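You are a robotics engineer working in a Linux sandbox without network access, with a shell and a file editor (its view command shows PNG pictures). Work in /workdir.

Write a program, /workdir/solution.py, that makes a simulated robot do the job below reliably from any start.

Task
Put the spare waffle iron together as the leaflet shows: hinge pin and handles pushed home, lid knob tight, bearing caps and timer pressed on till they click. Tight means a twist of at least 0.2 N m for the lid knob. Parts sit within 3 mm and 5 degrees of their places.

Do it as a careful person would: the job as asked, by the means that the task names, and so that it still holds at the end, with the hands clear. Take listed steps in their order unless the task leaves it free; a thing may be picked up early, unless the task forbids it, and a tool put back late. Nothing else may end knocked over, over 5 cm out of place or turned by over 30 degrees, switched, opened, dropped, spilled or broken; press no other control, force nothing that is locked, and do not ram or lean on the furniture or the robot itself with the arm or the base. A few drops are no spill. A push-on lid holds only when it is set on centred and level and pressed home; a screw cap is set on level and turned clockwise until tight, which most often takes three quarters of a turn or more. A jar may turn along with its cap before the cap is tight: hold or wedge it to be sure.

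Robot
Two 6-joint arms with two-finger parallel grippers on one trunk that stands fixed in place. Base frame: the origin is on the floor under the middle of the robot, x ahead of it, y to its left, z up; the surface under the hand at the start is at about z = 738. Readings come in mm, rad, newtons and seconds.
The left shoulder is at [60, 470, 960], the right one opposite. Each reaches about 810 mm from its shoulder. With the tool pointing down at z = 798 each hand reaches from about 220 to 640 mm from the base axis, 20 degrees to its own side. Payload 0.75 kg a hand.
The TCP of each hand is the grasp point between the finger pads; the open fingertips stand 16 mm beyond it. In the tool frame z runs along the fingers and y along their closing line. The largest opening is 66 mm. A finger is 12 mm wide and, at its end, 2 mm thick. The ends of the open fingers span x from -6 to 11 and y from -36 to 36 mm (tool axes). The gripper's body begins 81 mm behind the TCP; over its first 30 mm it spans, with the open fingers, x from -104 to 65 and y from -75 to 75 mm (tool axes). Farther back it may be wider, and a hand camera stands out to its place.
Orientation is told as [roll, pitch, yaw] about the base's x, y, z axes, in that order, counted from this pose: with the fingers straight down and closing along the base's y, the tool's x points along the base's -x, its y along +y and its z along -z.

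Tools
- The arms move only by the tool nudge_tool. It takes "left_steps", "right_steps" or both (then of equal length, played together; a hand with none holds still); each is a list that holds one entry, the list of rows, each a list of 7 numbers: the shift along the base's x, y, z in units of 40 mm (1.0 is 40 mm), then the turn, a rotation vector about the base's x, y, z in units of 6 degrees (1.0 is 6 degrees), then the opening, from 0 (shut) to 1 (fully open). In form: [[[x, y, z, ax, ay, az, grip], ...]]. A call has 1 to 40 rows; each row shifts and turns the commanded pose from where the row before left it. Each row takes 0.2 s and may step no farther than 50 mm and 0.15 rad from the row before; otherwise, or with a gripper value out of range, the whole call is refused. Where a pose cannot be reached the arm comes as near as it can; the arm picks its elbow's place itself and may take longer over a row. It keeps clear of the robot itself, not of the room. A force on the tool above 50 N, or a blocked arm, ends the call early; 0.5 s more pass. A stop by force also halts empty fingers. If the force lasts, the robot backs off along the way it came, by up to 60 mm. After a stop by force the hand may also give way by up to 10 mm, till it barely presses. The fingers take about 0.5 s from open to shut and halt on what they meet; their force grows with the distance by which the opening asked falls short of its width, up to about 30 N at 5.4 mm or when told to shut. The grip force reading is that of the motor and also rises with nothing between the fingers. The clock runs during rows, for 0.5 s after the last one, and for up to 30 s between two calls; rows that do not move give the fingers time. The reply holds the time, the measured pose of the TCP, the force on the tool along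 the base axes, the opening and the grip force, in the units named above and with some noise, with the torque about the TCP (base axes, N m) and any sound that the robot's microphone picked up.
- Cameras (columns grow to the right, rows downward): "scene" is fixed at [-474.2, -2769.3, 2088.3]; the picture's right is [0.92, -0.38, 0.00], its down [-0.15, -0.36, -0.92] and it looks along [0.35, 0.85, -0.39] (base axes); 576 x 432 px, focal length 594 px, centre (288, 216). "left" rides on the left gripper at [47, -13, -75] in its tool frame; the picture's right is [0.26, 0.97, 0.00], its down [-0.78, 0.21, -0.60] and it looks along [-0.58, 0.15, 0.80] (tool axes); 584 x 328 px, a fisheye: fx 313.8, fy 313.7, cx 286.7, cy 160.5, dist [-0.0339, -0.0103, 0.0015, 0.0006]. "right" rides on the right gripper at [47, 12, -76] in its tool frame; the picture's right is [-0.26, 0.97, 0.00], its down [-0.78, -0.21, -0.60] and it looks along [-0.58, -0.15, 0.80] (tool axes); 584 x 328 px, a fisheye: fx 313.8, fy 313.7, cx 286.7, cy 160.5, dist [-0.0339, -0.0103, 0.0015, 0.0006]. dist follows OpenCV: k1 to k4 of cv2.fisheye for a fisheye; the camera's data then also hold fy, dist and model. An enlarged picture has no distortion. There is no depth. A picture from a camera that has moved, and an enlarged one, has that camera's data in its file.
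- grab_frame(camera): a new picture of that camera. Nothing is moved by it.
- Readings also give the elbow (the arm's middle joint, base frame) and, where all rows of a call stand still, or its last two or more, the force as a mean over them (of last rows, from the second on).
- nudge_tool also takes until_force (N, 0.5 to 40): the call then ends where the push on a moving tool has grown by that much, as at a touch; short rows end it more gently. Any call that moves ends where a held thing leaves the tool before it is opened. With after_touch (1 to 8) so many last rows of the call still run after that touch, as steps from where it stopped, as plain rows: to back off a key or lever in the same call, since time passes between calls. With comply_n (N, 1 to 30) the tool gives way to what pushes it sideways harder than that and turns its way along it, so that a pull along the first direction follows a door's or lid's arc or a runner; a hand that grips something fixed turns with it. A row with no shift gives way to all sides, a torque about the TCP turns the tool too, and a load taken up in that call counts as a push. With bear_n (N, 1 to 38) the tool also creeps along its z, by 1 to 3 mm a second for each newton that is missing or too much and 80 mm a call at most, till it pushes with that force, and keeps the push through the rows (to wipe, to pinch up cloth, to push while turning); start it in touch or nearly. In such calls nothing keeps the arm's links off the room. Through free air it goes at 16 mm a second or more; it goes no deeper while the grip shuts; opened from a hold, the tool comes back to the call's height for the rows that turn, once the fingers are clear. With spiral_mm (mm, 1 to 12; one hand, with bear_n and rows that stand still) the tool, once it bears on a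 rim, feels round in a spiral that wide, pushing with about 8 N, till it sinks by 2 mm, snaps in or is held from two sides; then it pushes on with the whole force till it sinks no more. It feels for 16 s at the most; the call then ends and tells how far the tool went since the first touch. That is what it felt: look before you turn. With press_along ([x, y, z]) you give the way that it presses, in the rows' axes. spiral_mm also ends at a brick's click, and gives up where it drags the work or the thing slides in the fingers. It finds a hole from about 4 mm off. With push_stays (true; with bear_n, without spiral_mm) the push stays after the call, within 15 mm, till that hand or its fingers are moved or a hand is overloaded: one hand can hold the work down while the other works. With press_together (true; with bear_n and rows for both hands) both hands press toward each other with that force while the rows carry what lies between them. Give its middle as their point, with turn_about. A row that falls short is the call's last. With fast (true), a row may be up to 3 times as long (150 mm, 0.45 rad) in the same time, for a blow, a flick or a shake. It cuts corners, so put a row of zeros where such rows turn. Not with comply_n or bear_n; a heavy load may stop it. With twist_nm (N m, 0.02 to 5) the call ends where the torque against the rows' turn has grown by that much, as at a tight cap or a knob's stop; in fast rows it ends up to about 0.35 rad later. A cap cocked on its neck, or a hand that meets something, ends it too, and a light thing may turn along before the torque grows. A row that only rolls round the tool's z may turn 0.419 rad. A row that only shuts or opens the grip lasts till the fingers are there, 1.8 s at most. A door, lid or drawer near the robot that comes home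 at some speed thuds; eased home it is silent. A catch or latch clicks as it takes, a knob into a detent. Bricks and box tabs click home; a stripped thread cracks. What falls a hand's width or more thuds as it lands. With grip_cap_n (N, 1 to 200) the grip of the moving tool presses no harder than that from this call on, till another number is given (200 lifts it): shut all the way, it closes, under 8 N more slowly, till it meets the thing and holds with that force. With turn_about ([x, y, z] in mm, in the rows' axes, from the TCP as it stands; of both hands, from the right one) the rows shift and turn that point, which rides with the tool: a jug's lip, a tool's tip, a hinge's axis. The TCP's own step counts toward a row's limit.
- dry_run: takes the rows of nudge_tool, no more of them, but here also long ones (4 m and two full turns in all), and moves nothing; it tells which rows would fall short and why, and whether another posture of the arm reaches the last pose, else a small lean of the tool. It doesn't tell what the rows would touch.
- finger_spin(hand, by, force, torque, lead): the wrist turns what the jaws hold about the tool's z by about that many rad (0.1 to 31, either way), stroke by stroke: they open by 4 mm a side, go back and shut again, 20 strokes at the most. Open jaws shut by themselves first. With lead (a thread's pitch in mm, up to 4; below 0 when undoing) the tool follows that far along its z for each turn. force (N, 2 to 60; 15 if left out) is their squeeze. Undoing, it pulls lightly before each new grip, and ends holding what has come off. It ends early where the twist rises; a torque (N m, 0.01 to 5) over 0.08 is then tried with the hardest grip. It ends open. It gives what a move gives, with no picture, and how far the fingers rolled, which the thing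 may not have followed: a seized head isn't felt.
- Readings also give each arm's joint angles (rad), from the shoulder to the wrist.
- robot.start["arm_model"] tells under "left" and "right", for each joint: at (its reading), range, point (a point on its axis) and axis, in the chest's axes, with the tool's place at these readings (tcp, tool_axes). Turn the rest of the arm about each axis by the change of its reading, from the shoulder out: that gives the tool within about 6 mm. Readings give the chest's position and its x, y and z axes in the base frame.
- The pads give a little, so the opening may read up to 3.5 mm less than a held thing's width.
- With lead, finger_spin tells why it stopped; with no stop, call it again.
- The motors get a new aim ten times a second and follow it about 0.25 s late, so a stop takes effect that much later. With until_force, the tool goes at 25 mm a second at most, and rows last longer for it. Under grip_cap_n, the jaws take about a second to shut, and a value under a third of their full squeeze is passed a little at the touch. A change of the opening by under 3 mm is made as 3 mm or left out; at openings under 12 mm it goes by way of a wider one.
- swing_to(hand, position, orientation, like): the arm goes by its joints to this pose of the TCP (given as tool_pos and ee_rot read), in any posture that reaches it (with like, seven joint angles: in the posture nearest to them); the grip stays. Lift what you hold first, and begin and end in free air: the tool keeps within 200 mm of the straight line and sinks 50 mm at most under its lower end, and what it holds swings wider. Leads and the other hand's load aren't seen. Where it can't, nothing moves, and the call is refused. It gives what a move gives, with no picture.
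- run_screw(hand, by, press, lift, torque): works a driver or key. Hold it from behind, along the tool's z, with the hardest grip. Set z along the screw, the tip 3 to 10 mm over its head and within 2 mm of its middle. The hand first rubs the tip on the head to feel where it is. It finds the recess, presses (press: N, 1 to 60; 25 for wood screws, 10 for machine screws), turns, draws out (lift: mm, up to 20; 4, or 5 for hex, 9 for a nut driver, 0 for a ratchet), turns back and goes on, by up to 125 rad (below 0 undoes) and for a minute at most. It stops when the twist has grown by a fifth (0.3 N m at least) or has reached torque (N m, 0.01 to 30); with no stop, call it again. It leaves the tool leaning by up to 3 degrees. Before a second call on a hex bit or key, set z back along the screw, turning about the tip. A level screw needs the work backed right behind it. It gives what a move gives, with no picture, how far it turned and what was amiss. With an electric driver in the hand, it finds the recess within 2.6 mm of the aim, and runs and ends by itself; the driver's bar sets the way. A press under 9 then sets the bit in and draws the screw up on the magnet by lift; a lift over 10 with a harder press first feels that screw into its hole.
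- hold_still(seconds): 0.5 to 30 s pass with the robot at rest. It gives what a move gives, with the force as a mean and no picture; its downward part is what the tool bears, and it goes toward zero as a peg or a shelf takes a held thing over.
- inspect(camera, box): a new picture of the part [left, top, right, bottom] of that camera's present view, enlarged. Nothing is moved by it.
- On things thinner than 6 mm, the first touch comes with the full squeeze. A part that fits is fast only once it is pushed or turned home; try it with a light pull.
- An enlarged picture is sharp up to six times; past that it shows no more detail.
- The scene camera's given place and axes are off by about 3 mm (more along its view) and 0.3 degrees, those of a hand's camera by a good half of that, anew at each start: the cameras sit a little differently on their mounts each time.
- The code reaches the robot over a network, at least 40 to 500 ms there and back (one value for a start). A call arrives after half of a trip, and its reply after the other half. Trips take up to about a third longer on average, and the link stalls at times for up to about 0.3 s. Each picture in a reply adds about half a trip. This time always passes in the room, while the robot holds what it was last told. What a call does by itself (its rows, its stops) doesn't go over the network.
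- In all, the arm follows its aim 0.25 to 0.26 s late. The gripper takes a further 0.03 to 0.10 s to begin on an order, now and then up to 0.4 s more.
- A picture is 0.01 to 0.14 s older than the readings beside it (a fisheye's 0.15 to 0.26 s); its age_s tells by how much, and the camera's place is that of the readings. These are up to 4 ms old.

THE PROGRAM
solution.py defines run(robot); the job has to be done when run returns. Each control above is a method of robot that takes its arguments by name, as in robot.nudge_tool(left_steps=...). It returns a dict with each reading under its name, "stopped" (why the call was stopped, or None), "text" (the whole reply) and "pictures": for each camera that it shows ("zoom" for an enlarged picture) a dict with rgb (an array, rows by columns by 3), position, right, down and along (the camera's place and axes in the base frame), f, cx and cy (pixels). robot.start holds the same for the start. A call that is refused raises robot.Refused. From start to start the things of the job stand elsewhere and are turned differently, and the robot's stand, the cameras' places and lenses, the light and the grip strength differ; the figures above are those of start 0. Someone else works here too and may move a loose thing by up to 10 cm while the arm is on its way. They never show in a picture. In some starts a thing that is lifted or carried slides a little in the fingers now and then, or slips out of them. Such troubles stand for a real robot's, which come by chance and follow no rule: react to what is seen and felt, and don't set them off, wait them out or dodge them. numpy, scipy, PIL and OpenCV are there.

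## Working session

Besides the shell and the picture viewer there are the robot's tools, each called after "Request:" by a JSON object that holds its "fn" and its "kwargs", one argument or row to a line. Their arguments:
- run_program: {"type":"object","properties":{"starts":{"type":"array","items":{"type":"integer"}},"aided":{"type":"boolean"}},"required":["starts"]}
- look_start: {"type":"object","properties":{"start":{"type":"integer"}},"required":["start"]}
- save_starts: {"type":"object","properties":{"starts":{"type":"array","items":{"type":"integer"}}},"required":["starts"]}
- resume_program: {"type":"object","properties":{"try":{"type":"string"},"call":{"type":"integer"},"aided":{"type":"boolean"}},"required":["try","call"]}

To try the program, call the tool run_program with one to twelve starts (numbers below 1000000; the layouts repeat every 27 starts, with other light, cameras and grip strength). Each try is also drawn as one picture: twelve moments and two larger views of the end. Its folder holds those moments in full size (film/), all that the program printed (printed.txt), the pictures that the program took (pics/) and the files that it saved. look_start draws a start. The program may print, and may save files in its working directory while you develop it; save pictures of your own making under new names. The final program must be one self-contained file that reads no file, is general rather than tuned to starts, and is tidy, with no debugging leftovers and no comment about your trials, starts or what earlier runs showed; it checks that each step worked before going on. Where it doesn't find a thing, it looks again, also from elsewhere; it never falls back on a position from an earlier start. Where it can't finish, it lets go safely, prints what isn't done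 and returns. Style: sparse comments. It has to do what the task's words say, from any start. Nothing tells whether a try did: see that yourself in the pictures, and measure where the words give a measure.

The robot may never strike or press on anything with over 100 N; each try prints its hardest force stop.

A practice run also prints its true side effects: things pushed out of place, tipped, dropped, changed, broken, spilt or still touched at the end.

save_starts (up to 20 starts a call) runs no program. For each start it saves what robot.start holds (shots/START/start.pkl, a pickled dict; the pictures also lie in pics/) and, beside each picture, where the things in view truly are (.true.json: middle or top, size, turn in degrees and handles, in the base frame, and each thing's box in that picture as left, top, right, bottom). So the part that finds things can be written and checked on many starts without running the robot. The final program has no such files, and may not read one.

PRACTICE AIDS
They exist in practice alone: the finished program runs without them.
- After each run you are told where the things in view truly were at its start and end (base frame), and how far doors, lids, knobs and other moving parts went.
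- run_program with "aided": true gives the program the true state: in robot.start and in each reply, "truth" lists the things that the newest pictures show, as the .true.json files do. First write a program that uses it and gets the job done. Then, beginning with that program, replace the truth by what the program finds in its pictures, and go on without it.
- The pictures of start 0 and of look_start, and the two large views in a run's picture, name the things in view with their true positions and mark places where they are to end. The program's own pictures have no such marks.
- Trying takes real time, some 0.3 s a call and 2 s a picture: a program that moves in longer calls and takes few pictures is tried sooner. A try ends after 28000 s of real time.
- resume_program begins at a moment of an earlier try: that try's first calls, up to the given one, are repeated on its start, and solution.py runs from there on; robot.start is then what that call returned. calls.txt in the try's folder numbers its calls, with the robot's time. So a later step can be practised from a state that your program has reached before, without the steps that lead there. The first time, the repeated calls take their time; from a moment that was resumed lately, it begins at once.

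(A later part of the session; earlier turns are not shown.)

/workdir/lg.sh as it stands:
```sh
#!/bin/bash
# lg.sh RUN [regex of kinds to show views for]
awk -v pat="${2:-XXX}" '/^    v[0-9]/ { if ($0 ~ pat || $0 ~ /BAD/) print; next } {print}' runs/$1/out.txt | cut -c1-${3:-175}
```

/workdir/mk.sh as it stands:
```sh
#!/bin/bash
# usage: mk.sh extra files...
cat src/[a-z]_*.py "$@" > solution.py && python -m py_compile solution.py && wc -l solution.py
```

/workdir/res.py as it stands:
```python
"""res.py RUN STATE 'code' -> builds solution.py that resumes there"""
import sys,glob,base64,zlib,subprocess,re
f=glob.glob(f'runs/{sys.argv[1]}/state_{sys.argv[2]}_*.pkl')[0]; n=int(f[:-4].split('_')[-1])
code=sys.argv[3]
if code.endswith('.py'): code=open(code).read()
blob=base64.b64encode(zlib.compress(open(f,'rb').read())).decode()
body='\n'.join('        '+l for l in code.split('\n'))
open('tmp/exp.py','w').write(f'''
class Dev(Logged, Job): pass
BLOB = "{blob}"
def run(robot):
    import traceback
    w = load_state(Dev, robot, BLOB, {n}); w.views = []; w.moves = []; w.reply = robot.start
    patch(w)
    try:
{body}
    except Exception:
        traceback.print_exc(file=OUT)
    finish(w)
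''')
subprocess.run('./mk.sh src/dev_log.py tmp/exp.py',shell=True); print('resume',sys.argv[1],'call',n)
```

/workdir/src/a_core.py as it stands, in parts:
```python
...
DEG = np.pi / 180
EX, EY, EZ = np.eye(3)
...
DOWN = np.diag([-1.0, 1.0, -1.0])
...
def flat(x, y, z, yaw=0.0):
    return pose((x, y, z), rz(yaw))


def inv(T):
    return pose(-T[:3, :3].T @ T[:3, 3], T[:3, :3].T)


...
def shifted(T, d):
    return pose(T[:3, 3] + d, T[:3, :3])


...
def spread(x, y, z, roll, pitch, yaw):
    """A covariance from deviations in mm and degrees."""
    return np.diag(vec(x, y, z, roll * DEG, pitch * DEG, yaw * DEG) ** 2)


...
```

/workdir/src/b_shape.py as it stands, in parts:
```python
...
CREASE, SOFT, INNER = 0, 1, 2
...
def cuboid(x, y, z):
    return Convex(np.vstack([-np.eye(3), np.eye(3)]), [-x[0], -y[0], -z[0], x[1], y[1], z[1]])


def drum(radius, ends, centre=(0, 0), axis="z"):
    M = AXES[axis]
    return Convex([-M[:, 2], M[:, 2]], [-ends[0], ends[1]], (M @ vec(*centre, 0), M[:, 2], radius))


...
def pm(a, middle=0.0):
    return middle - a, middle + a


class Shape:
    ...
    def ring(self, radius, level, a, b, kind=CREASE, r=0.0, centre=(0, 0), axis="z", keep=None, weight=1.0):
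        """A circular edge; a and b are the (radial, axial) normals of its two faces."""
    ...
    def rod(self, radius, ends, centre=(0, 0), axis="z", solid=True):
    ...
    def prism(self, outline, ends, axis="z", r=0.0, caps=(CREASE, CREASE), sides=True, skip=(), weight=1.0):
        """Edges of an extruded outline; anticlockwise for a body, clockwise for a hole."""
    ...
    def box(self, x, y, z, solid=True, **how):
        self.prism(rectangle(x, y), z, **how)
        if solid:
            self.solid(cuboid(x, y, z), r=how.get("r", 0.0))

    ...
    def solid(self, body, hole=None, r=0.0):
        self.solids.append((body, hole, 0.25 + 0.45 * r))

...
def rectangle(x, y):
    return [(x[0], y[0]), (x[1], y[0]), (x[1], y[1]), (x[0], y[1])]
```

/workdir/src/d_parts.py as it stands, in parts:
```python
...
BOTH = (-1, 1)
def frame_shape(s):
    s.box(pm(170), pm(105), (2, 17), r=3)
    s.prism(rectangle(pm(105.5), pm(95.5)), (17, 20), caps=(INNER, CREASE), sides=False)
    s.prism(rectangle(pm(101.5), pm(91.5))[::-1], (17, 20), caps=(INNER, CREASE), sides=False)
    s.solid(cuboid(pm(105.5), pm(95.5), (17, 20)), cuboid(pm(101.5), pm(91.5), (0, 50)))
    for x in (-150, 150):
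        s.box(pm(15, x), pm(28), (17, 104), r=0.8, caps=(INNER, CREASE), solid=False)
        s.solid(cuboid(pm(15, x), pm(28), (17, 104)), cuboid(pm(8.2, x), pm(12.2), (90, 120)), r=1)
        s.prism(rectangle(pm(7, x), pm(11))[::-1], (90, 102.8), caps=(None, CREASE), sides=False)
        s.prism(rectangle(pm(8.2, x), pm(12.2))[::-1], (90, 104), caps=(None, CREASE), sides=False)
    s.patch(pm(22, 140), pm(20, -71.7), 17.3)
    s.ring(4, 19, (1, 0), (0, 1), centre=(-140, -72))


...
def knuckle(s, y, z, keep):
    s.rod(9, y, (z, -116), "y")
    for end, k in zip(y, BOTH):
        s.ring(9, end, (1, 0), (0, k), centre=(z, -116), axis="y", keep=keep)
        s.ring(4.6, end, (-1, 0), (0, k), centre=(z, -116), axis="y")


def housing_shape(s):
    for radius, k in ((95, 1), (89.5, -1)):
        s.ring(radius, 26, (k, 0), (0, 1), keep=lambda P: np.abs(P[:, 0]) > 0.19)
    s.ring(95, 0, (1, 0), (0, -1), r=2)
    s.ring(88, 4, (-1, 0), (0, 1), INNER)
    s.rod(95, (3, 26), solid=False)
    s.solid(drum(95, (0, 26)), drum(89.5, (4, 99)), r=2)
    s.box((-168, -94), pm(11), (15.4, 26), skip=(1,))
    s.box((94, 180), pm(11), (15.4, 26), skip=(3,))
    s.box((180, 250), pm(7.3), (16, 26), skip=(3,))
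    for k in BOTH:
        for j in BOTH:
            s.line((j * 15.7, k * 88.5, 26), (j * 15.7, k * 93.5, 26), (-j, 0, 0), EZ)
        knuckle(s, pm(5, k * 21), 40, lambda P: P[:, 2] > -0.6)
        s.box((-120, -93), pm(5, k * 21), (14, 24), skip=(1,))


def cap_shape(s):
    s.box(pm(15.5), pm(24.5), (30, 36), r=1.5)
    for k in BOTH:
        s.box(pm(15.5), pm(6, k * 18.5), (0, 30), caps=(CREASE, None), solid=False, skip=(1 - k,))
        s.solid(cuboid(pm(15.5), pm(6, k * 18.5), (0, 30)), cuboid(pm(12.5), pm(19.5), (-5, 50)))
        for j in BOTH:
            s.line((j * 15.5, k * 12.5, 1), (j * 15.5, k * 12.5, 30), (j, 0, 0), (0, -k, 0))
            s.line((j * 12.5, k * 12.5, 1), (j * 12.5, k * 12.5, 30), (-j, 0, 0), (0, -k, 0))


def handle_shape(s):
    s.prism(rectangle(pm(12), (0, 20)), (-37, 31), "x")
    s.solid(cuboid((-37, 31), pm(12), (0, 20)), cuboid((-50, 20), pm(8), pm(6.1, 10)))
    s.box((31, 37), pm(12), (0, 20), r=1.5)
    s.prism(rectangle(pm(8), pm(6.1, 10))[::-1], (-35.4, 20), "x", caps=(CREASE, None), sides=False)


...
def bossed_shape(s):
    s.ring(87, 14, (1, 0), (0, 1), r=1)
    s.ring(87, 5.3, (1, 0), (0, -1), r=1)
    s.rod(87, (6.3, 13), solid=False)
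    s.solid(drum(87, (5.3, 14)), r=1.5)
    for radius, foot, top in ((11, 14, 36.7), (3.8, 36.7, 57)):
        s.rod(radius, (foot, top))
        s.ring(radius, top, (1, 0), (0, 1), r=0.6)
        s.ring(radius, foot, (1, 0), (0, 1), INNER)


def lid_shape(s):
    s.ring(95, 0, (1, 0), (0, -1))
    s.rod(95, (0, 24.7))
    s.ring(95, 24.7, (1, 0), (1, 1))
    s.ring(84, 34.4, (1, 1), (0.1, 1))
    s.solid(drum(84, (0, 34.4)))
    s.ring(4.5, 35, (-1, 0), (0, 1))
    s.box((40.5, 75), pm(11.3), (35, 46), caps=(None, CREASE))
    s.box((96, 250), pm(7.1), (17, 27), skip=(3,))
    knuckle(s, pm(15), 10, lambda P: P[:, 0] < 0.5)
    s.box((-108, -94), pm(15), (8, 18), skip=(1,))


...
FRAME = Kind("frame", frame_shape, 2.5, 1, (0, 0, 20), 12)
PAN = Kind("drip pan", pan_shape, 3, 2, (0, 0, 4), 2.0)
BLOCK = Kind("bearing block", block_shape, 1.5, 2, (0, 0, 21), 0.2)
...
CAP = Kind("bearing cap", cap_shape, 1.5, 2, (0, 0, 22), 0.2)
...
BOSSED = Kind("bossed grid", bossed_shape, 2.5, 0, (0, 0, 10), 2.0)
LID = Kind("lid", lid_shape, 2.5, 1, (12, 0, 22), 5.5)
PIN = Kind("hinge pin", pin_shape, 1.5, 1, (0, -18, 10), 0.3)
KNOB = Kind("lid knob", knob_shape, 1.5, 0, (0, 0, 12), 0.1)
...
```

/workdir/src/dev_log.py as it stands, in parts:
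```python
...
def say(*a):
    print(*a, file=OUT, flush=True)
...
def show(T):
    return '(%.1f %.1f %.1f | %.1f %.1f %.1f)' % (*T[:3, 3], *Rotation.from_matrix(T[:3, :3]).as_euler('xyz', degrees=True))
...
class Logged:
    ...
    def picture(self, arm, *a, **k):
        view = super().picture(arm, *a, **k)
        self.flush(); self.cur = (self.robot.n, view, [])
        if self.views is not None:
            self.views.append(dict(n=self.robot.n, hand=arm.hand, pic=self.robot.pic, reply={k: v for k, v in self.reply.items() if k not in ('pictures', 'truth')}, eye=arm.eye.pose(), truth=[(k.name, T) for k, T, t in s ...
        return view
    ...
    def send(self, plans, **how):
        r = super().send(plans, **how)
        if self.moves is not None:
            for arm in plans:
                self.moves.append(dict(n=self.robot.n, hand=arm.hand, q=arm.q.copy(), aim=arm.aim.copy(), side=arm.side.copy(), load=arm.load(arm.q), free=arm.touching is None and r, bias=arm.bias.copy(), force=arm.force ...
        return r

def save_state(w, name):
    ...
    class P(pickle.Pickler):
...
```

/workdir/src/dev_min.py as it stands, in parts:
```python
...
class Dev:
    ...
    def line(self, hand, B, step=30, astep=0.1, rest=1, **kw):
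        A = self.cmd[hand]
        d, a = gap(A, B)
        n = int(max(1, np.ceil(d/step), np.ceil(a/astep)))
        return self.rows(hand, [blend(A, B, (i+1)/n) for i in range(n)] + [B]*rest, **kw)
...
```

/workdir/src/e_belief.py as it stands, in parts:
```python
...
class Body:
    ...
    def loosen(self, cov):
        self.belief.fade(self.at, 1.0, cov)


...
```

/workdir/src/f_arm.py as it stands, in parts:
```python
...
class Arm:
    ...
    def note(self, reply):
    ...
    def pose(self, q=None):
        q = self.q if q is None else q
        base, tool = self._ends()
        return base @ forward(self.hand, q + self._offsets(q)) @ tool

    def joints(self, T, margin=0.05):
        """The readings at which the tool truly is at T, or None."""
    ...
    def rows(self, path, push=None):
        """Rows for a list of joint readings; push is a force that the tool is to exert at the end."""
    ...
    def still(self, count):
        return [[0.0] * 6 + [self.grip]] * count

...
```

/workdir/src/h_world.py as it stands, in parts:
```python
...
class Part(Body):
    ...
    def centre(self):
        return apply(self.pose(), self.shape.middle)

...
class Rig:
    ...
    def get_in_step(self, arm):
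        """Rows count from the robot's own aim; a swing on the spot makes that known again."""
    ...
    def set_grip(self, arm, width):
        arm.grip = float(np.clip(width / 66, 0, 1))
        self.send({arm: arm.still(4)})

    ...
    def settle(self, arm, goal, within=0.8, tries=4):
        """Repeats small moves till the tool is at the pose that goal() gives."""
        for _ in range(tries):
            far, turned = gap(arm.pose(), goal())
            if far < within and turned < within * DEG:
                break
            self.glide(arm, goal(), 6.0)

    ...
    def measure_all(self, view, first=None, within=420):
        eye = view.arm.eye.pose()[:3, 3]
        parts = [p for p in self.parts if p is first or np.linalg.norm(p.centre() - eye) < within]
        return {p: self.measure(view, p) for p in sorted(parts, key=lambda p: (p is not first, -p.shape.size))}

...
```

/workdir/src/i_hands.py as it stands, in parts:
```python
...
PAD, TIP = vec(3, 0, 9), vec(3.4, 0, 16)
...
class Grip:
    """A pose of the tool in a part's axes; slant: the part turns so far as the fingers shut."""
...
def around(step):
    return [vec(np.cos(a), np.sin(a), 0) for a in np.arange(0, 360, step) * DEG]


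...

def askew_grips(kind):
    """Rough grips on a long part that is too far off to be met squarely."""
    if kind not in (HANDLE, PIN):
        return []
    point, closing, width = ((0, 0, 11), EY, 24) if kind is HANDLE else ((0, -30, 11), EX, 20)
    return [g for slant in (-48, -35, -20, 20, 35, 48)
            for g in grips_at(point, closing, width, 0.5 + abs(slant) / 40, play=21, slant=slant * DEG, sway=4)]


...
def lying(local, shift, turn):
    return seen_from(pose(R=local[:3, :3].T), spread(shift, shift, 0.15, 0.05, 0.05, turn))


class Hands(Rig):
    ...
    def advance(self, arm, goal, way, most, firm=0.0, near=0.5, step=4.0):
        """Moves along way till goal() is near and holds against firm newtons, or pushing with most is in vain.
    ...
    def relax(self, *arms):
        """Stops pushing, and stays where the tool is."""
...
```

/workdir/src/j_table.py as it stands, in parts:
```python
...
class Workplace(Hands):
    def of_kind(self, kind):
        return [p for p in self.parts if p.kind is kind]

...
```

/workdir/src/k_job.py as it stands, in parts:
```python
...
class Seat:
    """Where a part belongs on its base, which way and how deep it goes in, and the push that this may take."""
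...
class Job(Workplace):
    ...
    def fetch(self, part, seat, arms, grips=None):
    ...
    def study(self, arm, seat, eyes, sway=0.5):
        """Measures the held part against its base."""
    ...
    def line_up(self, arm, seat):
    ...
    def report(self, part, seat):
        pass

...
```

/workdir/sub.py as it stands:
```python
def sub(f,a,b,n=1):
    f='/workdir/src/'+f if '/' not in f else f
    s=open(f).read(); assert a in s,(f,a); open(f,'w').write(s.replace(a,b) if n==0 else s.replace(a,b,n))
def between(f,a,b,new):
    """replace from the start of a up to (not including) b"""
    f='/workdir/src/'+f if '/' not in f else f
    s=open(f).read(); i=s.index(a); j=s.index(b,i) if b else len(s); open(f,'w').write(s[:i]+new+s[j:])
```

```bash
cd /workdir; ./lg.sh 030_start24 "XX" 170
```

```text
      adv c693 r F1.5 left 5.5 off (-5.5 0.0 -0.4 | -0.0 0.1 0.2) w18.8 f[-3. -3. -5.] dq[-0.4  0.1 -1.1 -0.6  0.7  0.4]
   REPORT c695 hinge pin vs seat (-1.0 -5.4 -0.5 | -0.0 0.6 0.3) truth [375.0, -10.0, 894.0] z[883.0, 906.0] yaw -85.0
      adv c696 r F2.0 left 0.8 off (-1.0 1.6 -0.2 | 0.3 -0.3 -0.3) w18.8 f[ 1.  5. -1.] dq[-0.6  0.5 -0.7 -0.2  0.8 -0.2]
    v697 r frame         BAD m0.63 n175 s41.4 d(-1.5 -0.0 0.0 | -0.0 0.1 -0.0) err [-0.28 -0.16 -2.46] -0.2
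   REPORT c698 hinge pin vs seat (-1.3 -0.5 1.1 | 2.1 -0.9 -0.9) truth [380.0, -10.0, 895.0] z[883.0, 906.0] yaw -85.0
      adv c699 r F3.0 left -2.3 off (2.2 0.9 1.1 | 0.3 -0.2 -0.1) w18.8 f[ -8. -13.  -0.] dq[-1.   1.6 -1.3 -0.4  0.8 -0. ]
    v701 l bearing cap   BAD m0.28 n273 s34.1 d(-0.5 0.2 -0.9 | -0.1 -0.1 0.0) err [-3.75 -0.19 -2.  ] 0.5
    v701 l eared grid    BAD m0.28 n 17 s 9.3 d(-0.1 0.1 -0.2 | -0.0 0.0 0.0) err [-2.52  0.47 -2.38] 0.6
    v701 l housing       BAD m0.36 n208 s10.4 d(-0.2 0.2 -0.1 | -0.1 -0.1 -0.0) err [-2.07  0.71 -2.4 ] 1.0
    v701 l drip pan      BAD m0.36 n238 s16.1 d(0.2 -0.2 -0.2 | 0.1 0.1 0.1) err [-1.53 -0.32 -3.19] 0.6
    v701 l frame         BAD m0.38 n310 s33.0 d(-0.2 0.8 -0.3 | -0.1 -0.0 -0.2) err [-1.28 -0.17 -2.55] 0.8
   REPORT c701 hinge pin vs seat (-0.2 2.9 0.4 | 1.2 -0.8 -0.9) truth [383.0, -9.0, 895.0] z[884.0, 905.0] yaw -84.0
      adv c702 r F7.0 left -8.2 off (8.0 2.7 0.4 | 0.8 -0.5 -1.1) w18.8 f[-4.  4.  0.] dq[-2.4  1.  -1.2 -0.8  0.9 -1. ]
    v703 r bearing cap   BAD m0.41 n 44 s23.9 d(1.1 0.3 -0.2 | 0.0 -0.1 0.1) err [-8.75 -1.19 -2.  ] 1.5
    v703 r lid           BAD m0.30 n 88 s13.8 d(-0.6 0.4 0.2 | -0.0 -0.0 0.0) err [-6.44  0.28 -1.34] 1.2
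    v703 r housing       BAD m0.26 n 62 s 2.6 d(-0.1 -0.1 -0.2 | -0.0 -0.0 0.0) err [-4.78 -0.35 -1.41] 2.0
    v704 l bearing cap   BAD m0.21 n283 s11.5 d(0.4 -0.4 0.0 | 0.0 -0.1 0.1) err [-8.76 -1.2  -1.98] 1.5
    v704 l lid           BAD m0.34 n239 s13.7 d(-0.0 0.1 0.3 | -0.2 0.1 0.0) err [-6.44  0.28 -1.31] 1.2
    v704 l housing       BAD m0.27 n189 s13.8 d(0.3 -0.1 0.3 | -0.1 0.1 0.1) err [-4.79 -0.35 -1.39] 2.0
    v704 l drip pan      BAD m0.39 n154 s13.7 d(0.1 0.3 -0.2 | 0.0 0.0 0.1) err [-4.53 -1.31 -3.17] 1.6
    v704 l frame         BAD m0.26 n245 s 6.9 d(0.1 0.1 -0.0 | 0.0 0.1 -0.1) err [-4.28 -1.17 -2.53] 1.8
   REPORT c704 hinge pin vs seat (-0.8 8.5 0.4 | 0.7 -0.2 -1.6) truth [388.0, -8.0, 895.0] z[884.0, 906.0] yaw -85.0
      adv c706 r F0.0 left 1.9 off (1.9 0.2 0.0 | 0.1 0.0 -0.1) w18.8 f[ 8. 13. -2.] dq[ 0.4 -0.2 -0.3 -0.2  0.6  0.5]
      adv c707 r F0.0 left 2.7 off (2.7 0.1 -0.1 | 0.1 0.1 -0.2) w18.8 f[11. 18. -0.] dq[ 0.6 -0.4 -0.1 -0.4  0.4  0.6]
      adv c708 r F0.0 left 2.1 off (2.0 0.2 0.1 | 0.1 0.1 -0.1) w18.8 f[11. 19.  0.] dq[ 0.5 -0.3 -0.2 -0.5  0.4  0.6]
      adv c709 r F0.0 left 2.0 off (2.0 0.1 -0.2 | 0.1 0.1 -0.1) w18.8 f[10. 18. -1.] dq[ 0.5 -0.3 -0.2 -0.5  0.5  0.5]
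      adv c710 r F0.0 left 1.8 off (1.8 -0.0 0.2 | 0.1 0.1 0.0) w18.8 f[10. 18. -1.] dq[ 0.5 -0.2 -0.3 -0.6  0.5  0.7]
      adv c711 r F0.0 left 0.0 off (0.0 -0.0 -0.2 | 0.2 0.0 -0.1) w18.8 f[10. 19. -1.] dq[ 0.3  0.1 -0.9 -0.5  0.9  0.3]
      adv c712 r F0.0 left 0.5 off (0.4 0.9 -0.1 | 0.2 -0.0 0.0) w18.8 f[11. 18. -1.] dq[ 0.3 -0.1 -0.5 -0.4  0.8  0.4]
    v713 r bearing cap   BAD m0.12 n 16 s 0.0 d(-0.0 -0.0 -0.0 | -0.0 0.0 0.0) err [-8.76 -1.2  -1.98] 1.5
    v713 r lid           BAD m0.31 n 97 s18.8 d(-1.1 0.1 0.0 | -0.0 -0.1 0.1) err [-5.44  0.28 -2.31] 1.2
    v713 r housing       BAD m0.25 n 79 s 8.5 d(0.6 0.2 0.2 | -0.0 0.0 0.0) err [-4.79 -0.35 -2.39] 2.0
    v714 l bearing cap   BAD m0.25 n267 s40.8 d(0.1 -0.5 -1.0 | -0.3 -0.1 0.1) err [-8.76 -1.19 -1.96] 1.5
    v714 l lid           BAD m0.37 n259 s 9.9 d(-0.0 0.3 0.1 | -0.2 -0.1 0.0) err [-5.44  0.28 -2.3 ] 1.2
    v714 l eared grid    BAD m0.19 n 22 s 2.2 d(0.1 -0.1 0.0 | -0.0 -0.0 -0.0) err [-5.51 -0.53 -2.34] 1.6
    v714 l housing       BAD m0.23 n220 s 7.5 d(0.2 -0.0 0.3 | -0.1 0.1 0.0) err [-4.78 -0.34 -2.37] 2.0
    v714 l frame         BAD m0.32 n377 s 7.7 d(0.1 0.2 -0.1 | 0.0 0.1 -0.1) err [-4.26 -1.17 -2.53] 1.8
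   REPORT c714 hinge pin vs seat (-1.4 -5.4 1.4 | 1.7 -0.4 -2.0) truth [374.0, -9.0, 895.0] z[884.0, 906.0] yaw -85.0
   REPORT c720 hinge pin vs seat (-0.7 -4.6 -0.4 | 2.3 0.0 -2.6) truth [374.0, -9.0, 894.0] z[883.0, 906.0] yaw -86.0
    v723 r frame         BAD m0.48 n249 s45.8 d(-2.1 1.2 0.2 | 0.1 0.5 -0.4) err [-4.26 -1.15 -2.28] 1.8
    v723 r drip pan      BAD m0.65 n115 s41.0 d(2.4 -1.6 1.0 | -0.3 -0.2 -0.2) err [-4.56 -1.24 -2.66] 1.6
      adv c729 r F0.0 left 1.6 off (-0.2 0.3 1.9 | 0.0 0.2 0.3) w0.0 f[ -4. -11.   1.] dq[-0.1  0.9 -0.2 -0.5 -0.6  0.5]
      adv c730 r F0.0 left 1.5 off (0.0 1.4 2.2 | 0.4 0.2 0.2) w0.0 f[-1. -1.  5.] dq[-0.1  1.1  0.3 -0.9 -0.6  0.7]
      adv c731 r F1.3 left -0.9 off (1.3 -0.6 -0.1 | 0.2 0.1 -0.1) w0.0 f[0. 1. 5.] dq[-0.2  1.   0.6 -0.6 -0.4  0.4]
      adv c732 r F0.0 left 10.1 off (-10.2 0.2 0.8 | 0.4 -0.3 0.2) w0.0 f[ 4. 16. -3.] dq[-0.3 -0.6  0.3  0.2 -0.4 -0.4]
      adv c733 r F0.0 left 6.1 off (-6.0 -2.0 1.3 | 0.2 -0.3 -0.1) w0.0 f[-2. -8.  2.] dq[-0.2  1.  -0.4  0.1 -0.6 -0.4]
      adv c734 r F0.0 left 2.8 off (-2.9 0.6 -0.0 | 0.1 -0.4 -0.2) w0.0 f[ -2. -12.   1.] dq[-0.4  0.7 -0.1  0.2 -1.2 -0.5]
      adv c735 r F0.0 left -1.0 off (1.0 -0.6 -0.1 | -0.1 -0.3 -0.2) w0.0 f[ -4. -12.   2.] dq[-0.3  0.8 -0.2  0.2 -1.2 -0.4]
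   REPORT c741 hinge pin vs seat (-0.4 3.9 0.1 | -1.2 4.1 -1.9) truth [387.0, -8.0, 895.0] z[882.0, 907.0] yaw -86.0
## saved s11 741
```

```bash
cd /workdir; cp -r src tmp/src_bak1; python - <<'E'
from sub import *
f='src/d_parts.py'
sub(f,'''    s.box(pm(170), pm(105), (2, 17), r=3)
    s.prism(rectangle(pm(105.5), pm(95.5)), (17, 20), caps=(INNER, CREASE), sides=False)
    s.prism(rectangle(pm(101.5), pm(91.5))[::-1], (17, 20), caps=(INNER, CREASE), sides=False)
    s.solid(cuboid(pm(105.5), pm(95.5), (17, 20)), cuboid(pm(101.5), pm(91.5), (0, 50)))
    for x in (-150, 150):
        s.box(pm(15, x), pm(28), (17, 104), r=0.8, caps=(INNER, CREASE), solid=False)
        s.solid(cuboid(pm(15, x), pm(28), (17, 104)), cuboid(pm(8.2, x), pm(12.2), (90, 120)), r=1)''',
'''    s.box(pm(170), pm(105), (2, 17.6), r=3)
    s.prism(rectangle(pm(105.5), pm(95.5)), (17.6, 20.5), caps=(INNER, CREASE), sides=False)
    s.prism(rectangle(pm(101.5), pm(91.5))[::-1], (17.6, 20.5), caps=(INNER, CREASE), sides=False)
    s.solid(cuboid(pm(105.5), pm(95.5), (17.6, 20.5)), cuboid(pm(101.5), pm(91.5), (0, 50)))
    for x in (-150, 150):
        s.box(pm(14.8, x), pm(27.7), (17.6, 104), r=0.8, caps=(INNER, CREASE), solid=False)
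        s.solid(cuboid(pm(14.8, x), pm(27.7), (17.6, 104)), cuboid(pm(8.2, x), pm(12.2), (90, 120)), r=1)''')
sub(f,"pm(20, -71.7), 17.3)","pm(20, -71.7), 18.1)")
sub(f,'''    s.ring(95, 0, (1, 0), (0, -1), r=2)
    s.ring(88, 4''','''    s.ring(95, 0.8, (1, 0), (0, -1), r=3)
    s.ring(88, 4''')
sub(f,'''    s.box((-168, -94), pm(11), (15.4, 26), skip=(1,))
    s.box((94, 180), pm(11), (15.4, 26), skip=(3,))
    s.box((180, 250), pm(7.3), (16, 26), skip=(3,))''','''    s.box((-168, -94), pm(11), (14.3, 26), skip=(1,))
    s.box((94, 180), pm(11), (14.3, 26), skip=(3,))
    s.box((180, 250), pm(7), (15, 25), skip=(3,))''')
sub(f,'''        knuckle(s, pm(5, k * 21), 40, lambda P: P[:, 2] > -0.6)
        s.box((-120, -93), pm(5, k * 21), (14, 24), skip=(1,))''','''        knuckle(s, pm(5.8, k * 21.8), 40, lambda P: P[:, 2] > -0.6)
        s.box((-121.5, -93), pm(5.5, k * 21.5), (15.5, 25), skip=(1,))''')
sub(f,'''    s.box(pm(15.5), pm(24.5), (30, 36), r=1.5)
    for k in BOTH:
        s.box(pm(15.5), pm(6, k * 18.5), (0, 30), caps=(CREASE, None), solid=False, skip=(1 - k,))
        s.solid(cuboid(pm(15.5), pm(6, k * 18.5), (0, 30)), cuboid(pm(12.5), pm(19.5), (-5, 50)))
        for j in BOTH:
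            s.line((j * 15.5, k * 12.5, 1), (j * 15.5, k * 12.5, 30), (j, 0, 0), (0, -k, 0))
            s.line((j * 12.5, k * 12.5, 1), (j * 12.5, k * 12.5, 30), (-j, 0, 0), (0, -k, 0))''','''    s.box(pm(15.4), pm(24.4), (28, 36.2), r=1.5)
    for k in BOTH:
        s.box(pm(15.5), pm(5.55, k * 18.95), (0, 28), caps=(CREASE, None), solid=False, skip=(1 - k,))
        s.solid(cuboid(pm(15.5), pm(5.55, k * 18.95), (0, 28)), cuboid(pm(12.5), pm(19.5), (-5, 50)))
        for j in BOTH:
            s.line((j * 15.5, k * 13.4, 1), (j * 15.5, k * 13.4, 28), (j, 0, 0), (0, -k, 0))
            s.line((j * 12.5, k * 13.4, 1), (j * 12.5, k * 13.4, 28), (-j, 0, 0), (0, -k, 0))''')
sub(f,'''    s.prism(rectangle(pm(12), (0, 20)), (-37, 31), "x")
    s.solid(cuboid((-37, 31), pm(12), (0, 20)), cuboid((-50, 20), pm(8), pm(6.1, 10)))
    s.box((31, 37), pm(12), (0, 20), r=1.5)''','''    s.prism(rectangle(pm(12), (0, 20)), (-36.8, 29.5), "x")
    s.solid(cuboid((-36.8, 29.5), pm(12), (0, 20)), cuboid((-50, 20), pm(8), pm(6.1, 10)))
    s.box((29.5, 37), pm(12), (0, 20), r=2, skip=(3,))''')
sub(f,'''    s.ring(87, 14, (1, 0), (0, 1), r=1)
    s.ring(87, 5.3, (1, 0), (0, -1), r=1)
    s.rod(87, (6.3, 13), solid=False)
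    s.solid(drum(87, (5.3, 14)), r=1.5)
    for radius, foot, top in ((11, 14, 36.7), (3.8, 36.7, 57)):''','''    s.ring(86.8, 15.2, (1, 0), (0, 1), r=1)
    s.ring(87, 6, (1, 0), (0, -1), r=1)
    s.rod(87, (7, 14), solid=False)
    s.solid(drum(87, (6, 15.2)), r=1.5)
    for radius, foot, top in ((11, 15.4, 37.3), (3.5, 37.4, 57.6)):''')
sub(f,"s.ring(95, 0, (1, 0), (0, -1))\n    s.rod(95, (0, 24.7))","s.ring(94.4, 0, (1, 0), (0, -1))\n    s.rod(95, (0.6, 24.7))")
sub(f,"pm(11.3), (35, 46)","pm(11.7), (35, 46)")
sub(f,"s.box((-108, -94), pm(15), (8, 18), skip=(1,))","s.box((-110.4, -94), pm(15), (8, 19.5), skip=(1,))")
sub('src/i_hands.py','''def askew_grips(kind):''','''def spin_grips():
    """Grips on the knob that put its axis on that of the wrist."""
    return [Grip(12.5 * EZ + 2.6 * np.cross(u, -EZ), u, -EZ, 30, 0) for u in around(30)]


def askew_grips(kind):''')
E
cat > tmp/e.py <<'E'
arm = w.right
w.frame.loosen(lying(w.frame.local, 6, 2)); w.housing.loosen(spread(1,1,0.5,1,0.3,0.3)); w.lid.loosen(spread(1,1,0.5,0.5,0.3,0.5))
for p in w.parts:
    if p.fitted and p.kind in (CAP, BLOCK, PIN, PAN): p.loosen(spread(2,2,1,1,1,1))
for eye in w.arms: w.measure_all(w.picture(eye), w.frame)
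knob = w.of_kind(KNOB)[0]
seat = Seat(w.lid, flat(0, 0, 35), 15.6, 3)
arm = w.fetch(knob, seat, [w.right], spin_grips())
eyes = w.line_up(arm, seat)
save_state(w, 'k0')
w.report(knob, seat)
arm.touching = w.lid
w.advance(arm, lambda: seat.pose() @ inv(knob.local), -EZ, 3, 0, step=2.0)
w.study(arm, seat, eyes); w.report(knob, seat)
save_state(w, 'k1')
def truth(tag):
    w.picture(w.left, knob.centre(), 140)
    say(tag, [(k.name, t['centre'], t['foot_top_z'], t['yaw']) for k, _, t in w.robot.truth if k in (KNOB, BOSSED, LID, FRAME)])
truth('before')
for _ in range(3):
    r = w.note(w.robot.finger_spin(hand='right', by=6.3, force=15, torque=0.3, lead=1.25))
    say(r['text'][:1500]); say(show(inv(seat.pose()) @ knob.pose()))
    truth('after')
E
python res.py 030_start24 s11 tmp/e.py
```

```text
2386 solution.py
resume 030_start24 call 741
```

Request:
{"fn": "resume_program", "kwargs": {
  "try": "030_start24",
  "call": 741,
  "aided": true
}}

```text
start 24: the program ran to its end; ended at 1572 s after 40 calls; force stops 0; side effects: iron lid is still touched; picture: runs/031_start24/film.png
truly, at the start (base frame, mm): waffle iron frame middle [633.0, -211.0, 801.0], turned -84.0 degrees; drip pan middle [691.0, -685.0, 765.0], turned -79.0 degrees; bearing block middle [437.0, -111.0, 769.0], turned -101.0 degrees; bearing block middle [483.0, -187.0, 769.0], turned -83.0 degrees; iron housing middle [367.0, 201.0, 774.0], turned -83.0 degrees; eared waffle grid middle [614.0, 105.0, 762.0], turned -84.0 degrees; bossed waffle grid middle [598.0, 346.0, 778.0], turned -77.0 degrees; iron lid middle [440.0, -622.0, 772.0], turned -85.0 degrees; hinge pin middle [359.0, -319.0, 759.0], turned -109.0 degrees; iron handle middle [478.0, -350.0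, 759.0], turned -101.0 degrees; iron handle middle [589.0, -448.0, 759.0], turned -9.0 degrees; bearing cap middle [454.0, -45.0, 767.0], turned -74.0 degrees; bearing cap middle [315.0, -118.0, 767.0], turned -178.0 degrees; lid knob middle [429.0, -172.0, 760.0], turned 180.0 degrees; clip-on timer middle [705.0, -468.0, 759.0], turned -68.0 degrees
truly, at the end (base frame, mm): waffle iron frame middle [408.0, -122.0, 801.0], turned -86.0 degrees; drip pan middle [409.0, -121.0, 783.0], turned 94.0 degrees; bearing block middle [397.0, 28.0, 861.0], turned -86.0 degrees; iron housing middle [412.0, -163.0, 880.0], turned -86.0 degrees; eared waffle grid middle [410.0, -122.0, 872.0], turned -85.0 degrees; bossed waffle grid middle [412.0, -123.0, 907.0], turned 156.0 degrees; iron lid middle [419.0, -185.0, 908.0], turned -84.0 degrees; hinge pin middle [388.0, -8.0, 896.0], turned -86.0 degrees; iron handle middle [395.0, -717.0, 759.0], turned 97.0 degrees; iron handle middle [589.0, -448.0, 759.0], turned -9.0 degrees; bearing cap middle [397.0, 28.0, 871.0], turned -86.0 degrees; bearing cap middle [420.0, -271.0, 871.0], turned -85.0 degrees; lid knob middle [413.0, -123.0, 934.0], turned 128.0 degrees; clip-on timer middle [705.0, -468.0, 759.0], turned -68.0 degrees
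```

```bash
cd /workdir; ./lg.sh 031_start24 "knob" 420 | grep -v "^left_\|^chest\|^left joints\|right_elbow"
```

```text
== take lid knob right c743 r 542 tilt 0 slant 0
    v746 r lid knob      ok  m0.69 n112 s 2.1 d(-0.4 0.3 1.1 | -0.0 0.1 -1.5) err [ 0.61 -3.13 -2.41] 0.0
      adv c750 r F0.0 left 0.2 off (-0.2 1.0 0.2 | 0.1 0.2 -0.0) w46.0 f[ 0. -0.  4.] dq[ 0.2  0.8  1.2 -0.2 -0.9  0.2]
    v753 r lid knob      ok  m0.84 n101 s 0.8 d(0.2 0.5 1.0 | -0.1 0.7 0.0) err [ 0.65 -2.31 -1.63] -0.0
   held w27.5 (-0.6 0.0 -1.4 | 0.4 -0.7 -0.0)
    v756 r lid knob      ok  m0.77 n103 s 0.3 d(0.2 0.1 0.7 | -0.2 0.1 0.0) err [-0.39  1.35 -0.03] -0.0
    v757 l lid knob      ok  m0.71 n 54 s 0.5 d(-0.3 -0.1 -0.3 | 0.4 0.1 -0.0) err [-1.1   1.85 -0.77] -0.0
    v761 r lid knob      ok  m0.80 n103 s 0.8 d(0.1 0.1 0.7 | -0.6 0.3 0.0) err [-1.49  1.08 -1.83] 0.0
    v762 l lid knob      ok  m0.73 n 54 s 0.9 d(-0.1 0.1 0.3 | 0.3 -0.1 -0.0) err [-1.65  1.08 -1.68] -0.0
## saved k0 763
   REPORT c763 lid knob vs seat (1.2 -0.0 16.8 | 0.3 -0.4 -0.1) truth [407.0, -123.0, 947.0] z[936.0, 958.0] yaw 169.0
      adv c764 r F0.0 left 12.7 off (0.2 -0.1 12.7 | -0.0 0.2 0.4) w27.5 f[13. 13.  2.] dq[ 0.3 -0.5  0.3 -0.7 -0.3  0.6]
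      adv c765 r F0.0 left 10.2 off (0.7 -0.8 10.2 | 0.0 -0.1 -0.1) w27.5 f[15. 15.  1.] dq[ 0.5 -0.5  0.3 -0.5 -0.3  0.4]
      adv c766 r F0.0 left 8.3 off (0.3 0.1 8.3 | 0.2 -0.2 -0.2) w27.5 f[6. 5. 3.] dq[ 0.5  0.5  0.2 -0.5 -0.1  0.3]
      adv c767 r F0.0 left 6.3 off (0.6 0.4 6.3 | 0.2 -0.3 0.1) w27.5 f[3. 3. 4.] dq[ 0.4  1.2  0.2 -0.4  0.1  0.3]
      adv c768 r F0.0 left 5.3 off (-0.2 -0.7 5.3 | 0.0 -0.2 0.2) w27.5 f[5. 3. 6.] dq[ 0.4  1.3  0.2 -0.2 -0.   0.6]
      adv c769 r F0.0 left 5.3 off (-0.2 -0.6 5.3 | 0.0 -0.2 0.2) w27.5 f[-2. -3.  2.] dq[ 0.4  1.3 -0.4 -0.1 -0.2  0.6]
      adv c770 r F1.9 left 5.3 off (0.1 -0.4 5.3 | 0.0 -0.1 0.2) w27.5 f[-10. -11.   1.] dq[ 0.5  1.4 -0.  -0.3 -0.4  0.7]
      adv c771 r F3.0 left 4.1 off (1.1 0.9 4.1 | 0.2 -0.3 0.2) w27.5 f[ 7.  7. 13.] dq[ 0.4  1.3  0.7 -0.2 -0.3  0.6]
      adv c772 r F3.0 left 4.8 off (0.4 0.6 4.8 | 0.2 -0.4 0.1) w27.5 f[12. 11. 10.] dq[ 0.4  0.7  0.9 -0.2 -0.4  0.5]
    v773 r lid knob      ok  m0.79 n106 s 0.3 d(0.2 0.1 0.4 | 0.2 0.0 0.0) err [-1.08  1.13 -2.04] -0.0
    v774 l lid knob      ok  m0.75 n 57 s 1.4 d(-0.2 -0.2 -0.1 | 0.3 -0.1 -0.0) err [-0.82  1.06 -2.12] -0.0
   REPORT c774 lid knob vs seat (-0.7 -0.6 4.9 | -0.0 0.3 0.1) truth [408.0, -122.0, 935.0] z[925.0, 946.0] yaw 168.0
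## saved k1 774
before [('frame', [408.0, -122.0, 801.0], [749.0, 853.0], -86.0), ('bossed grid', [408.0, -122.0, 907.0], [878.0, 936.0], 156.0), ('lid', [413.0, -184.0, 908.0], [885.0, 931.0], -86.0), ('lid knob', [408.0, -122.0, 935.0], [925.0, 946.0], 168.0)]
   !! call 776 finger_spin {'fingers rolled': 3.735, 'strokes': 5}
time: 1456.4
right_tool_pos: [401.3, -117.6, 937.4]
right_ee_rot: [-0.021, -0.028, -2.22]
right_contact_force: [0.9, 4.7, 5.9]
right_mean force: [1.29, 4.06, 4.97]
right_moment: [-0.02, -0.14, 0.03]
right_gripper_width: 65.8
right_grasp_force: 0.2
right_joint angles: [0.794, 0.522, 0.0, 1.227, 0.017, 1.421, 3.011]
head pan, tilt: [0.016, 0.901]
fingers rolled: 3.735
strokes: 5
(7.3 -3.1 -2.3 | -0.1 2.9 -176.8)
after [('frame', [408.0, -122.0, 801.0], [749.0, 853.0], -86.0), ('bossed grid', [409.0, -123.0, 907.0], [876.0, 937.0], 156.0), ('lid', [415.0, -186.0, 908.0], [883.0, 932.0], -85.0), ('lid knob', [410.0, -123.0, 935.0], [924.0, 945.0], -45.0)]
   !! call 778 finger_spin {'stopped': 'the arm has no room for the strokes', 'fingers rolled': 0.052, 'strokes': 3}
time: 1496.0
right_tool_pos: [406.5, -123.7, 939.5]
right_ee_rot: [-0.038, -0.03, -1.892]
right_contact_force: [7.3, 7.3, 1.4]
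right_moment: [-0.17, 0.15, 0.06]
right_gripper_width: 27.8
right_grasp_force: 12.6
right_joint angles: [0.777, 0.529, 0.0, 1.21, 0.023, 1.447, 2.665]
head pan, tilt: [0.016, 0.901]
fingers rolled: 0.052
strokes: 3
stopped: the arm has no room for the strokes
(1.0 2.0 -0.2 | 0.4 3.6 -158.0)
after [('frame', [408.0, -122.0, 801.0], [749.0, 853.0], -86.0), ('bossed grid', [406.0, -122.0, 907.0], [878.0, 936.0], 155.0), ('lid', [412.0, -185.0, 908.0], [884.0, 931.0], -86.0), ('lid knob', [406.0, -122.0, 935.0], [924.0, 945.0], -47.0)]
   !! call 780 finger_spin {'fingers rolled': 3.334, 'strokes': 4}
time: 1571.4
right_tool_pos: [403.7, -118.6, 937.2]
right_ee_rot: [-0.04, -0.017, -1.859]
right_contact_force: [4.4, 6.0, 7.1]
right_mean force: [3.03, 5.5, 5.86]
right_moment: [0.07, -0.07, -0.02]
right_gripper_width: 65.5
right_grasp_force: 0.0
right_joint angles: [0.785, 0.529, 0.0, 1.216, 0.028, 1.431, 2.639]
head pan, tilt: [0.016, 0.901]
fingers rolled: 3.334
strokes: 4
(4.7 -2.7 -2.5 | 1.1 3.3 -156.1)
after [('frame', [408.0, -122.0, 801.0], [749.0, 853.0], -86.0), ('bossed grid', [412.0, -123.0, 907.0], [873.0, 941.0], 156.0), ('lid', [419.0, -185.0, 908.0], [881.0, 935.0], -84.0), ('lid knob', [413.0, -123.0, 934.0], [923.0, 946.0], 128.0)]
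```

```bash
cd /workdir; cat > tmp/e.py <<'E'
arm = w.right
knob = w.of_kind(KNOB)[0]
seat = Seat(w.lid, flat(0, 0, 35), 15.6, 3)
def truth(tag):
    w.picture(w.left, knob.centre(), 140)
    say('   ', tag, [(k.name[:6], t['centre'][:2], t['foot_top_z'], t['yaw']) for k, _, t in w.robot.truth if k in (KNOB, BOSSED, LID)])
def info():
    say('   c%d q5 %.1f lag %.2f M%s f%s w%.1f g%.1f' % (w.robot.n, arm.q[5] / DEG, (arm.aim[5] + arm.bias[5] - arm.q[5]) / DEG, w.reply['right_moment'], arm.force.round(), arm.width, w.reply['right_grasp_force']), show(inv(seat.pose()) @ arm.pose() @ pose(PAD * EZ, DOWN)))
w.relax(arm)
q = arm.last.copy()
def roll(to, step=0.14, **how):
    w.get_in_step(arm)
    n = int(abs(to - q[5]) / step) + 1
    path = [np.r_[q[:5], a] for a in np.linspace(q[5], to, n + 1)[1:]]
    free = w.send({arm: arm.rows(path) + arm.still(2)}, **how)
    q[5] = to if free else arm.q[5]
    info()
    return free
sunk, stop = 0, False
T = arm.pose(q)
for stroke in range(7):
    w.set_grip(arm, 44)
    roll(-2.6)
    w.settle(arm, lambda: shifted(arm.pose(q), -1.0 * (stroke > 0) * EZ), 0.5, 2)
    q = arm.joints(shifted(arm.pose(q), -1.0 * (stroke > 0) * EZ))
    arm.grip = 0.0
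    w.send({arm: arm.still(6)}, grip_cap_n=12); info()
    for to in (0, 2.6):
        stop = not roll(to, twist_nm=0.15)
        truth('stroke %d' % stroke)
        if stop: break
    save_state(w, 'st%d' % stroke)
    if stop: break
E
python res.py 031_start24 k1 tmp/e.py
```

```text
2396 solution.py
resume 031_start24 call 774
```

Request:
{"fn": "resume_program", "kwargs": {
  "try": "031_start24",
  "call": 774,
  "aided": true
}}

```text
start 24: the program ran to its end; ended at 1525 s after 46 calls; force stops 0; side effects: iron knob is still touched; picture: runs/032_start24/film.png
truly, at the start (base frame, mm): waffle iron frame middle [633.0, -211.0, 801.0], turned -84.0 degrees; drip pan middle [691.0, -685.0, 765.0], turned -79.0 degrees; bearing block middle [437.0, -111.0, 769.0], turned -101.0 degrees; bearing block middle [483.0, -187.0, 769.0], turned -83.0 degrees; iron housing middle [367.0, 201.0, 774.0], turned -83.0 degrees; eared waffle grid middle [614.0, 105.0, 762.0], turned -84.0 degrees; bossed waffle grid middle [598.0, 346.0, 778.0], turned -77.0 degrees; iron lid middle [440.0, -622.0, 772.0], turned -85.0 degrees; hinge pin middle [359.0, -319.0, 759.0], turned -109.0 degrees; iron handle middle [478.0, -350.0, 759.0], turned -101.0 degrees; iron handle middle [589.0, -448.0, 759.0], turned -9.0 degrees; bearing cap middle [454.0, -45.0, 767.0], turned -74.0 degrees; bearing cap middle [315.0, -118.0, 767.0], turned -178.0 degrees; lid knob middle [429.0, -172.0, 760.0], turned 180.0 degrees; clip-on timer middle [705.0, -468.0, 759.0], turned -68.0 degrees
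truly, at the end (base frame, mm): waffle iron frame middle [408.0, -122.0, 801.0], turned -86.0 degrees; drip pan middle [409.0, -121.0, 783.0], turned 94.0 degrees; bearing block middle [397.0, 28.0, 861.0], turned -86.0 degrees; iron housing middle [412.0, -163.0, 880.0], turned -86.0 degrees; eared waffle grid middle [408.0, -122.0, 872.0], turned -85.0 degrees; bossed waffle grid middle [408.0, -122.0, 907.0], turned 154.0 degrees; iron lid middle [411.0, -185.0, 908.0], turned -86.0 degrees; hinge pin middle [387.0, -7.0, 895.0], turned -86.0 degrees; iron handle middle [395.0, -717.0, 759.0], turned 97.0 degrees; iron handle middle [589.0, -448.0, 759.0], turned -9.0 degrees; bearing cap middle [397.0, 28.0, 871.0], turned -86.0 degrees; bearing cap middle [420.0, -271.0, 871.0], turned -85.0 degrees; lid knob middle [408.0, -122.0, 930.0], turned 157.0 degrees; clip-on timer middle [705.0, -468.0, 759.0], turned -68.0 degrees
```

```bash
cd /workdir; ./lg.sh 032_start24 "knob" 260
```

```text
   c777 q5 -148.7 lag -0.43 M[0.01, -0.06, -0.05] f[6. 7. 0.] w44.5 g0.1 (0.4 1.8 15.7 | 0.4 0.0 -80.4)
   c780 q5 -148.7 lag -0.41 M[0.14, -0.16, 0.03] f[-1. -0. -2.] w27.5 g9.6 (1.6 0.3 15.6 | 0.7 -0.4 -80.4)
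   c781 q5 -0.1 lag 0.25 M[0.29, 0.01, 0.04] f[ 2.  2. -1.] w27.5 g9.9 (-1.4 2.1 15.9 | 0.6 -0.1 130.5)
    stroke 0 [('bossed', [408.0, -122.0], [878.0, 936.0], 156.0), ('lid', [413.0, -184.0], [884.0, 931.0], -86.0), ('lid kn', [408.0, -122.0], [924.0, 945.0], 20.0)]
   c783 q5 149.4 lag -0.24 M[0.28, 0.03, 0.06] f[ 4.  4. -2.] w27.2 g9.7 (1.6 0.8 15.2 | 0.3 -0.4 -18.4)
    stroke 0 [('bossed', [408.0, -123.0], [878.0, 936.0], 155.0), ('lid', [412.0, -185.0], [884.0, 931.0], -86.0), ('lid kn', [408.0, -123.0], [924.0, 945.0], -129.0)]
## saved st0 784
   c786 q5 -148.4 lag -0.67 M[-0.11, -0.02, -0.02] f[-4. -4. -1.] w44.2 g0.1 (1.3 2.7 15.6 | 0.3 -0.4 -81.0)
   c789 q5 -148.7 lag -0.41 M[0.03, -0.07, 0.0] f[11. 11. -0.] w29.0 g10.1 (1.1 2.4 14.3 | 0.3 -0.3 -80.7)
   c790 q5 0.1 lag 0.03 M[0.14, -0.25, 0.06] f[9. 9. 0.] w29.0 g10.0 (0.5 0.7 13.6 | 0.6 0.4 130.2)
    stroke 1 [('bossed', [408.0, -121.0], [878.0, 936.0], 155.0), ('lid', [413.0, -184.0], [885.0, 931.0], -86.0), ('lid kn', [409.0, -121.0], [923.0, 944.0], 82.0)]
   c792 q5 149.3 lag -0.21 M[0.29, -0.04, 0.04] f[ 3.  3. -1.] w29.0 g9.1 (-0.3 0.9 13.3 | 0.2 -0.4 -18.3)
    stroke 1 [('bossed', [407.0, -123.0], [878.0, 936.0], 155.0), ('lid', [411.0, -185.0], [884.0, 931.0], -87.0), ('lid kn', [407.0, -123.0], [923.0, 944.0], -66.0)]
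## saved st1 793
   c795 q5 -148.2 lag -0.91 M[0.07, -0.15, -0.01] f[ 1.  1. -2.] w44.0 g0.0 (1.1 3.3 17.8 | 0.2 0.0 -81.2)
   c798 q5 -148.5 lag -0.62 M[-0.11, 0.21, 0.01] f[2. 2. 1.] w28.5 g9.6 (1.3 1.4 13.8 | 0.3 -0.2 -80.8)
   c799 q5 -0.2 lag 0.33 M[-0.24, 0.21, 0.09] f[5. 5. 5.] w28.5 g9.7 (-0.5 1.4 13.1 | 0.5 0.5 130.6)
    stroke 2 [('bossed', [409.0, -121.0], [878.0, 936.0], 155.0), ('lid', [414.0, -183.0], [885.0, 931.0], -86.0), ('lid kn', [409.0, -121.0], [922.0, 943.0], 146.0)]
   c801 q5 149.3 lag -0.21 M[0.13, -0.1, 0.03] f[ 8.  8. -5.] w28.5 g10.0 (0.0 1.4 12.9 | 0.2 -0.0 -18.5)
    stroke 2 [('bossed', [408.0, -123.0], [878.0, 936.0], 155.0), ('lid', [411.0, -185.0], [884.0, 931.0], -87.0), ('lid kn', [407.0, -123.0], [922.0, 943.0], -3.0)]
## saved st2 802
   c804 q5 -148.2 lag -0.88 M[0.08, -0.29, 0.01] f[-8. -8. -2.] w44.5 g0.1 (0.6 2.7 13.6 | 0.3 -0.4 -81.1)
   c807 q5 -148.7 lag -0.43 M[-0.17, 0.15, -0.02] f[12. 11.  0.] w27.8 g9.5 (0.9 1.9 12.5 | 0.3 -0.4 -80.7)
   c808 q5 0.2 lag -0.05 M[0.08, -0.18, 0.08] f[7. 7. 0.] w27.8 g9.8 (0.6 0.5 11.9 | 0.5 0.2 130.2)
    stroke 3 [('bossed', [408.0, -121.0], [878.0, 936.0], 155.0), ('lid', [412.0, -184.0], [885.0, 931.0], -87.0), ('lid kn', [408.0, -121.0], [921.0, 942.0], -152.0)]
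   c810 q5 149.2 lag -0.08 M[0.31, -0.12, 0.03] f[-10.  -9.  -0.] w27.8 g9.2 (0.3 1.2 11.5 | 0.0 -0.5 -18.3)
    stroke 3 [('bossed', [408.0, -123.0], [878.0, 936.0], 154.0), ('lid', [411.0, -185.0], [885.0, 931.0], -87.0), ('lid kn', [408.0, -123.0], [921.0, 942.0], 59.0)]
## saved st3 811
   c813 q5 -148.5 lag -0.64 M[-0.06, -0.08, -0.01] f[-1. -1. -2.] w43.8 g0.0 (1.0 1.6 14.3 | 0.4 -0.4 -80.8)
   c816 q5 -148.5 lag -0.59 M[0.0, 0.06, 0.02] f[10. 10.  0.] w29.5 g9.8 (1.2 1.8 11.6 | 0.3 -0.4 -80.8)
   c817 q5 -0.1 lag 0.29 M[0.14, -0.23, 0.05] f[7. 7. 0.] w29.5 g9.6 (0.5 0.4 11.2 | 0.6 0.2 130.5)
    stroke 4 [('bossed', [408.0, -122.0], [878.0, 936.0], 154.0), ('lid', [411.0, -184.0], [885.0, 931.0], -87.0), ('lid kn', [408.0, -122.0], [920.0, 941.0], -89.0)]
   !! call 819 nudge_tool {'stopped': 'stopped in row 19 (right hand): the torque grew by the amount asked; the commanded pose is now the measured one'}
   c819 q5 135.4 lag -0.00 M[-0.2, 0.09, -0.22] f[1. 0. 1.] w27.5 g9.9 (1.2 1.0 10.9 | 0.0 -0.6 -4.5)
    stroke 4 [('bossed', [408.0, -122.0], [878.0, 936.0], 154.0), ('lid', [411.0, -185.0], [885.0, 931.0], -86.0), ('lid kn', [408.0, -122.0], [920.0, 941.0], 157.0)]
## saved st4 820
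```

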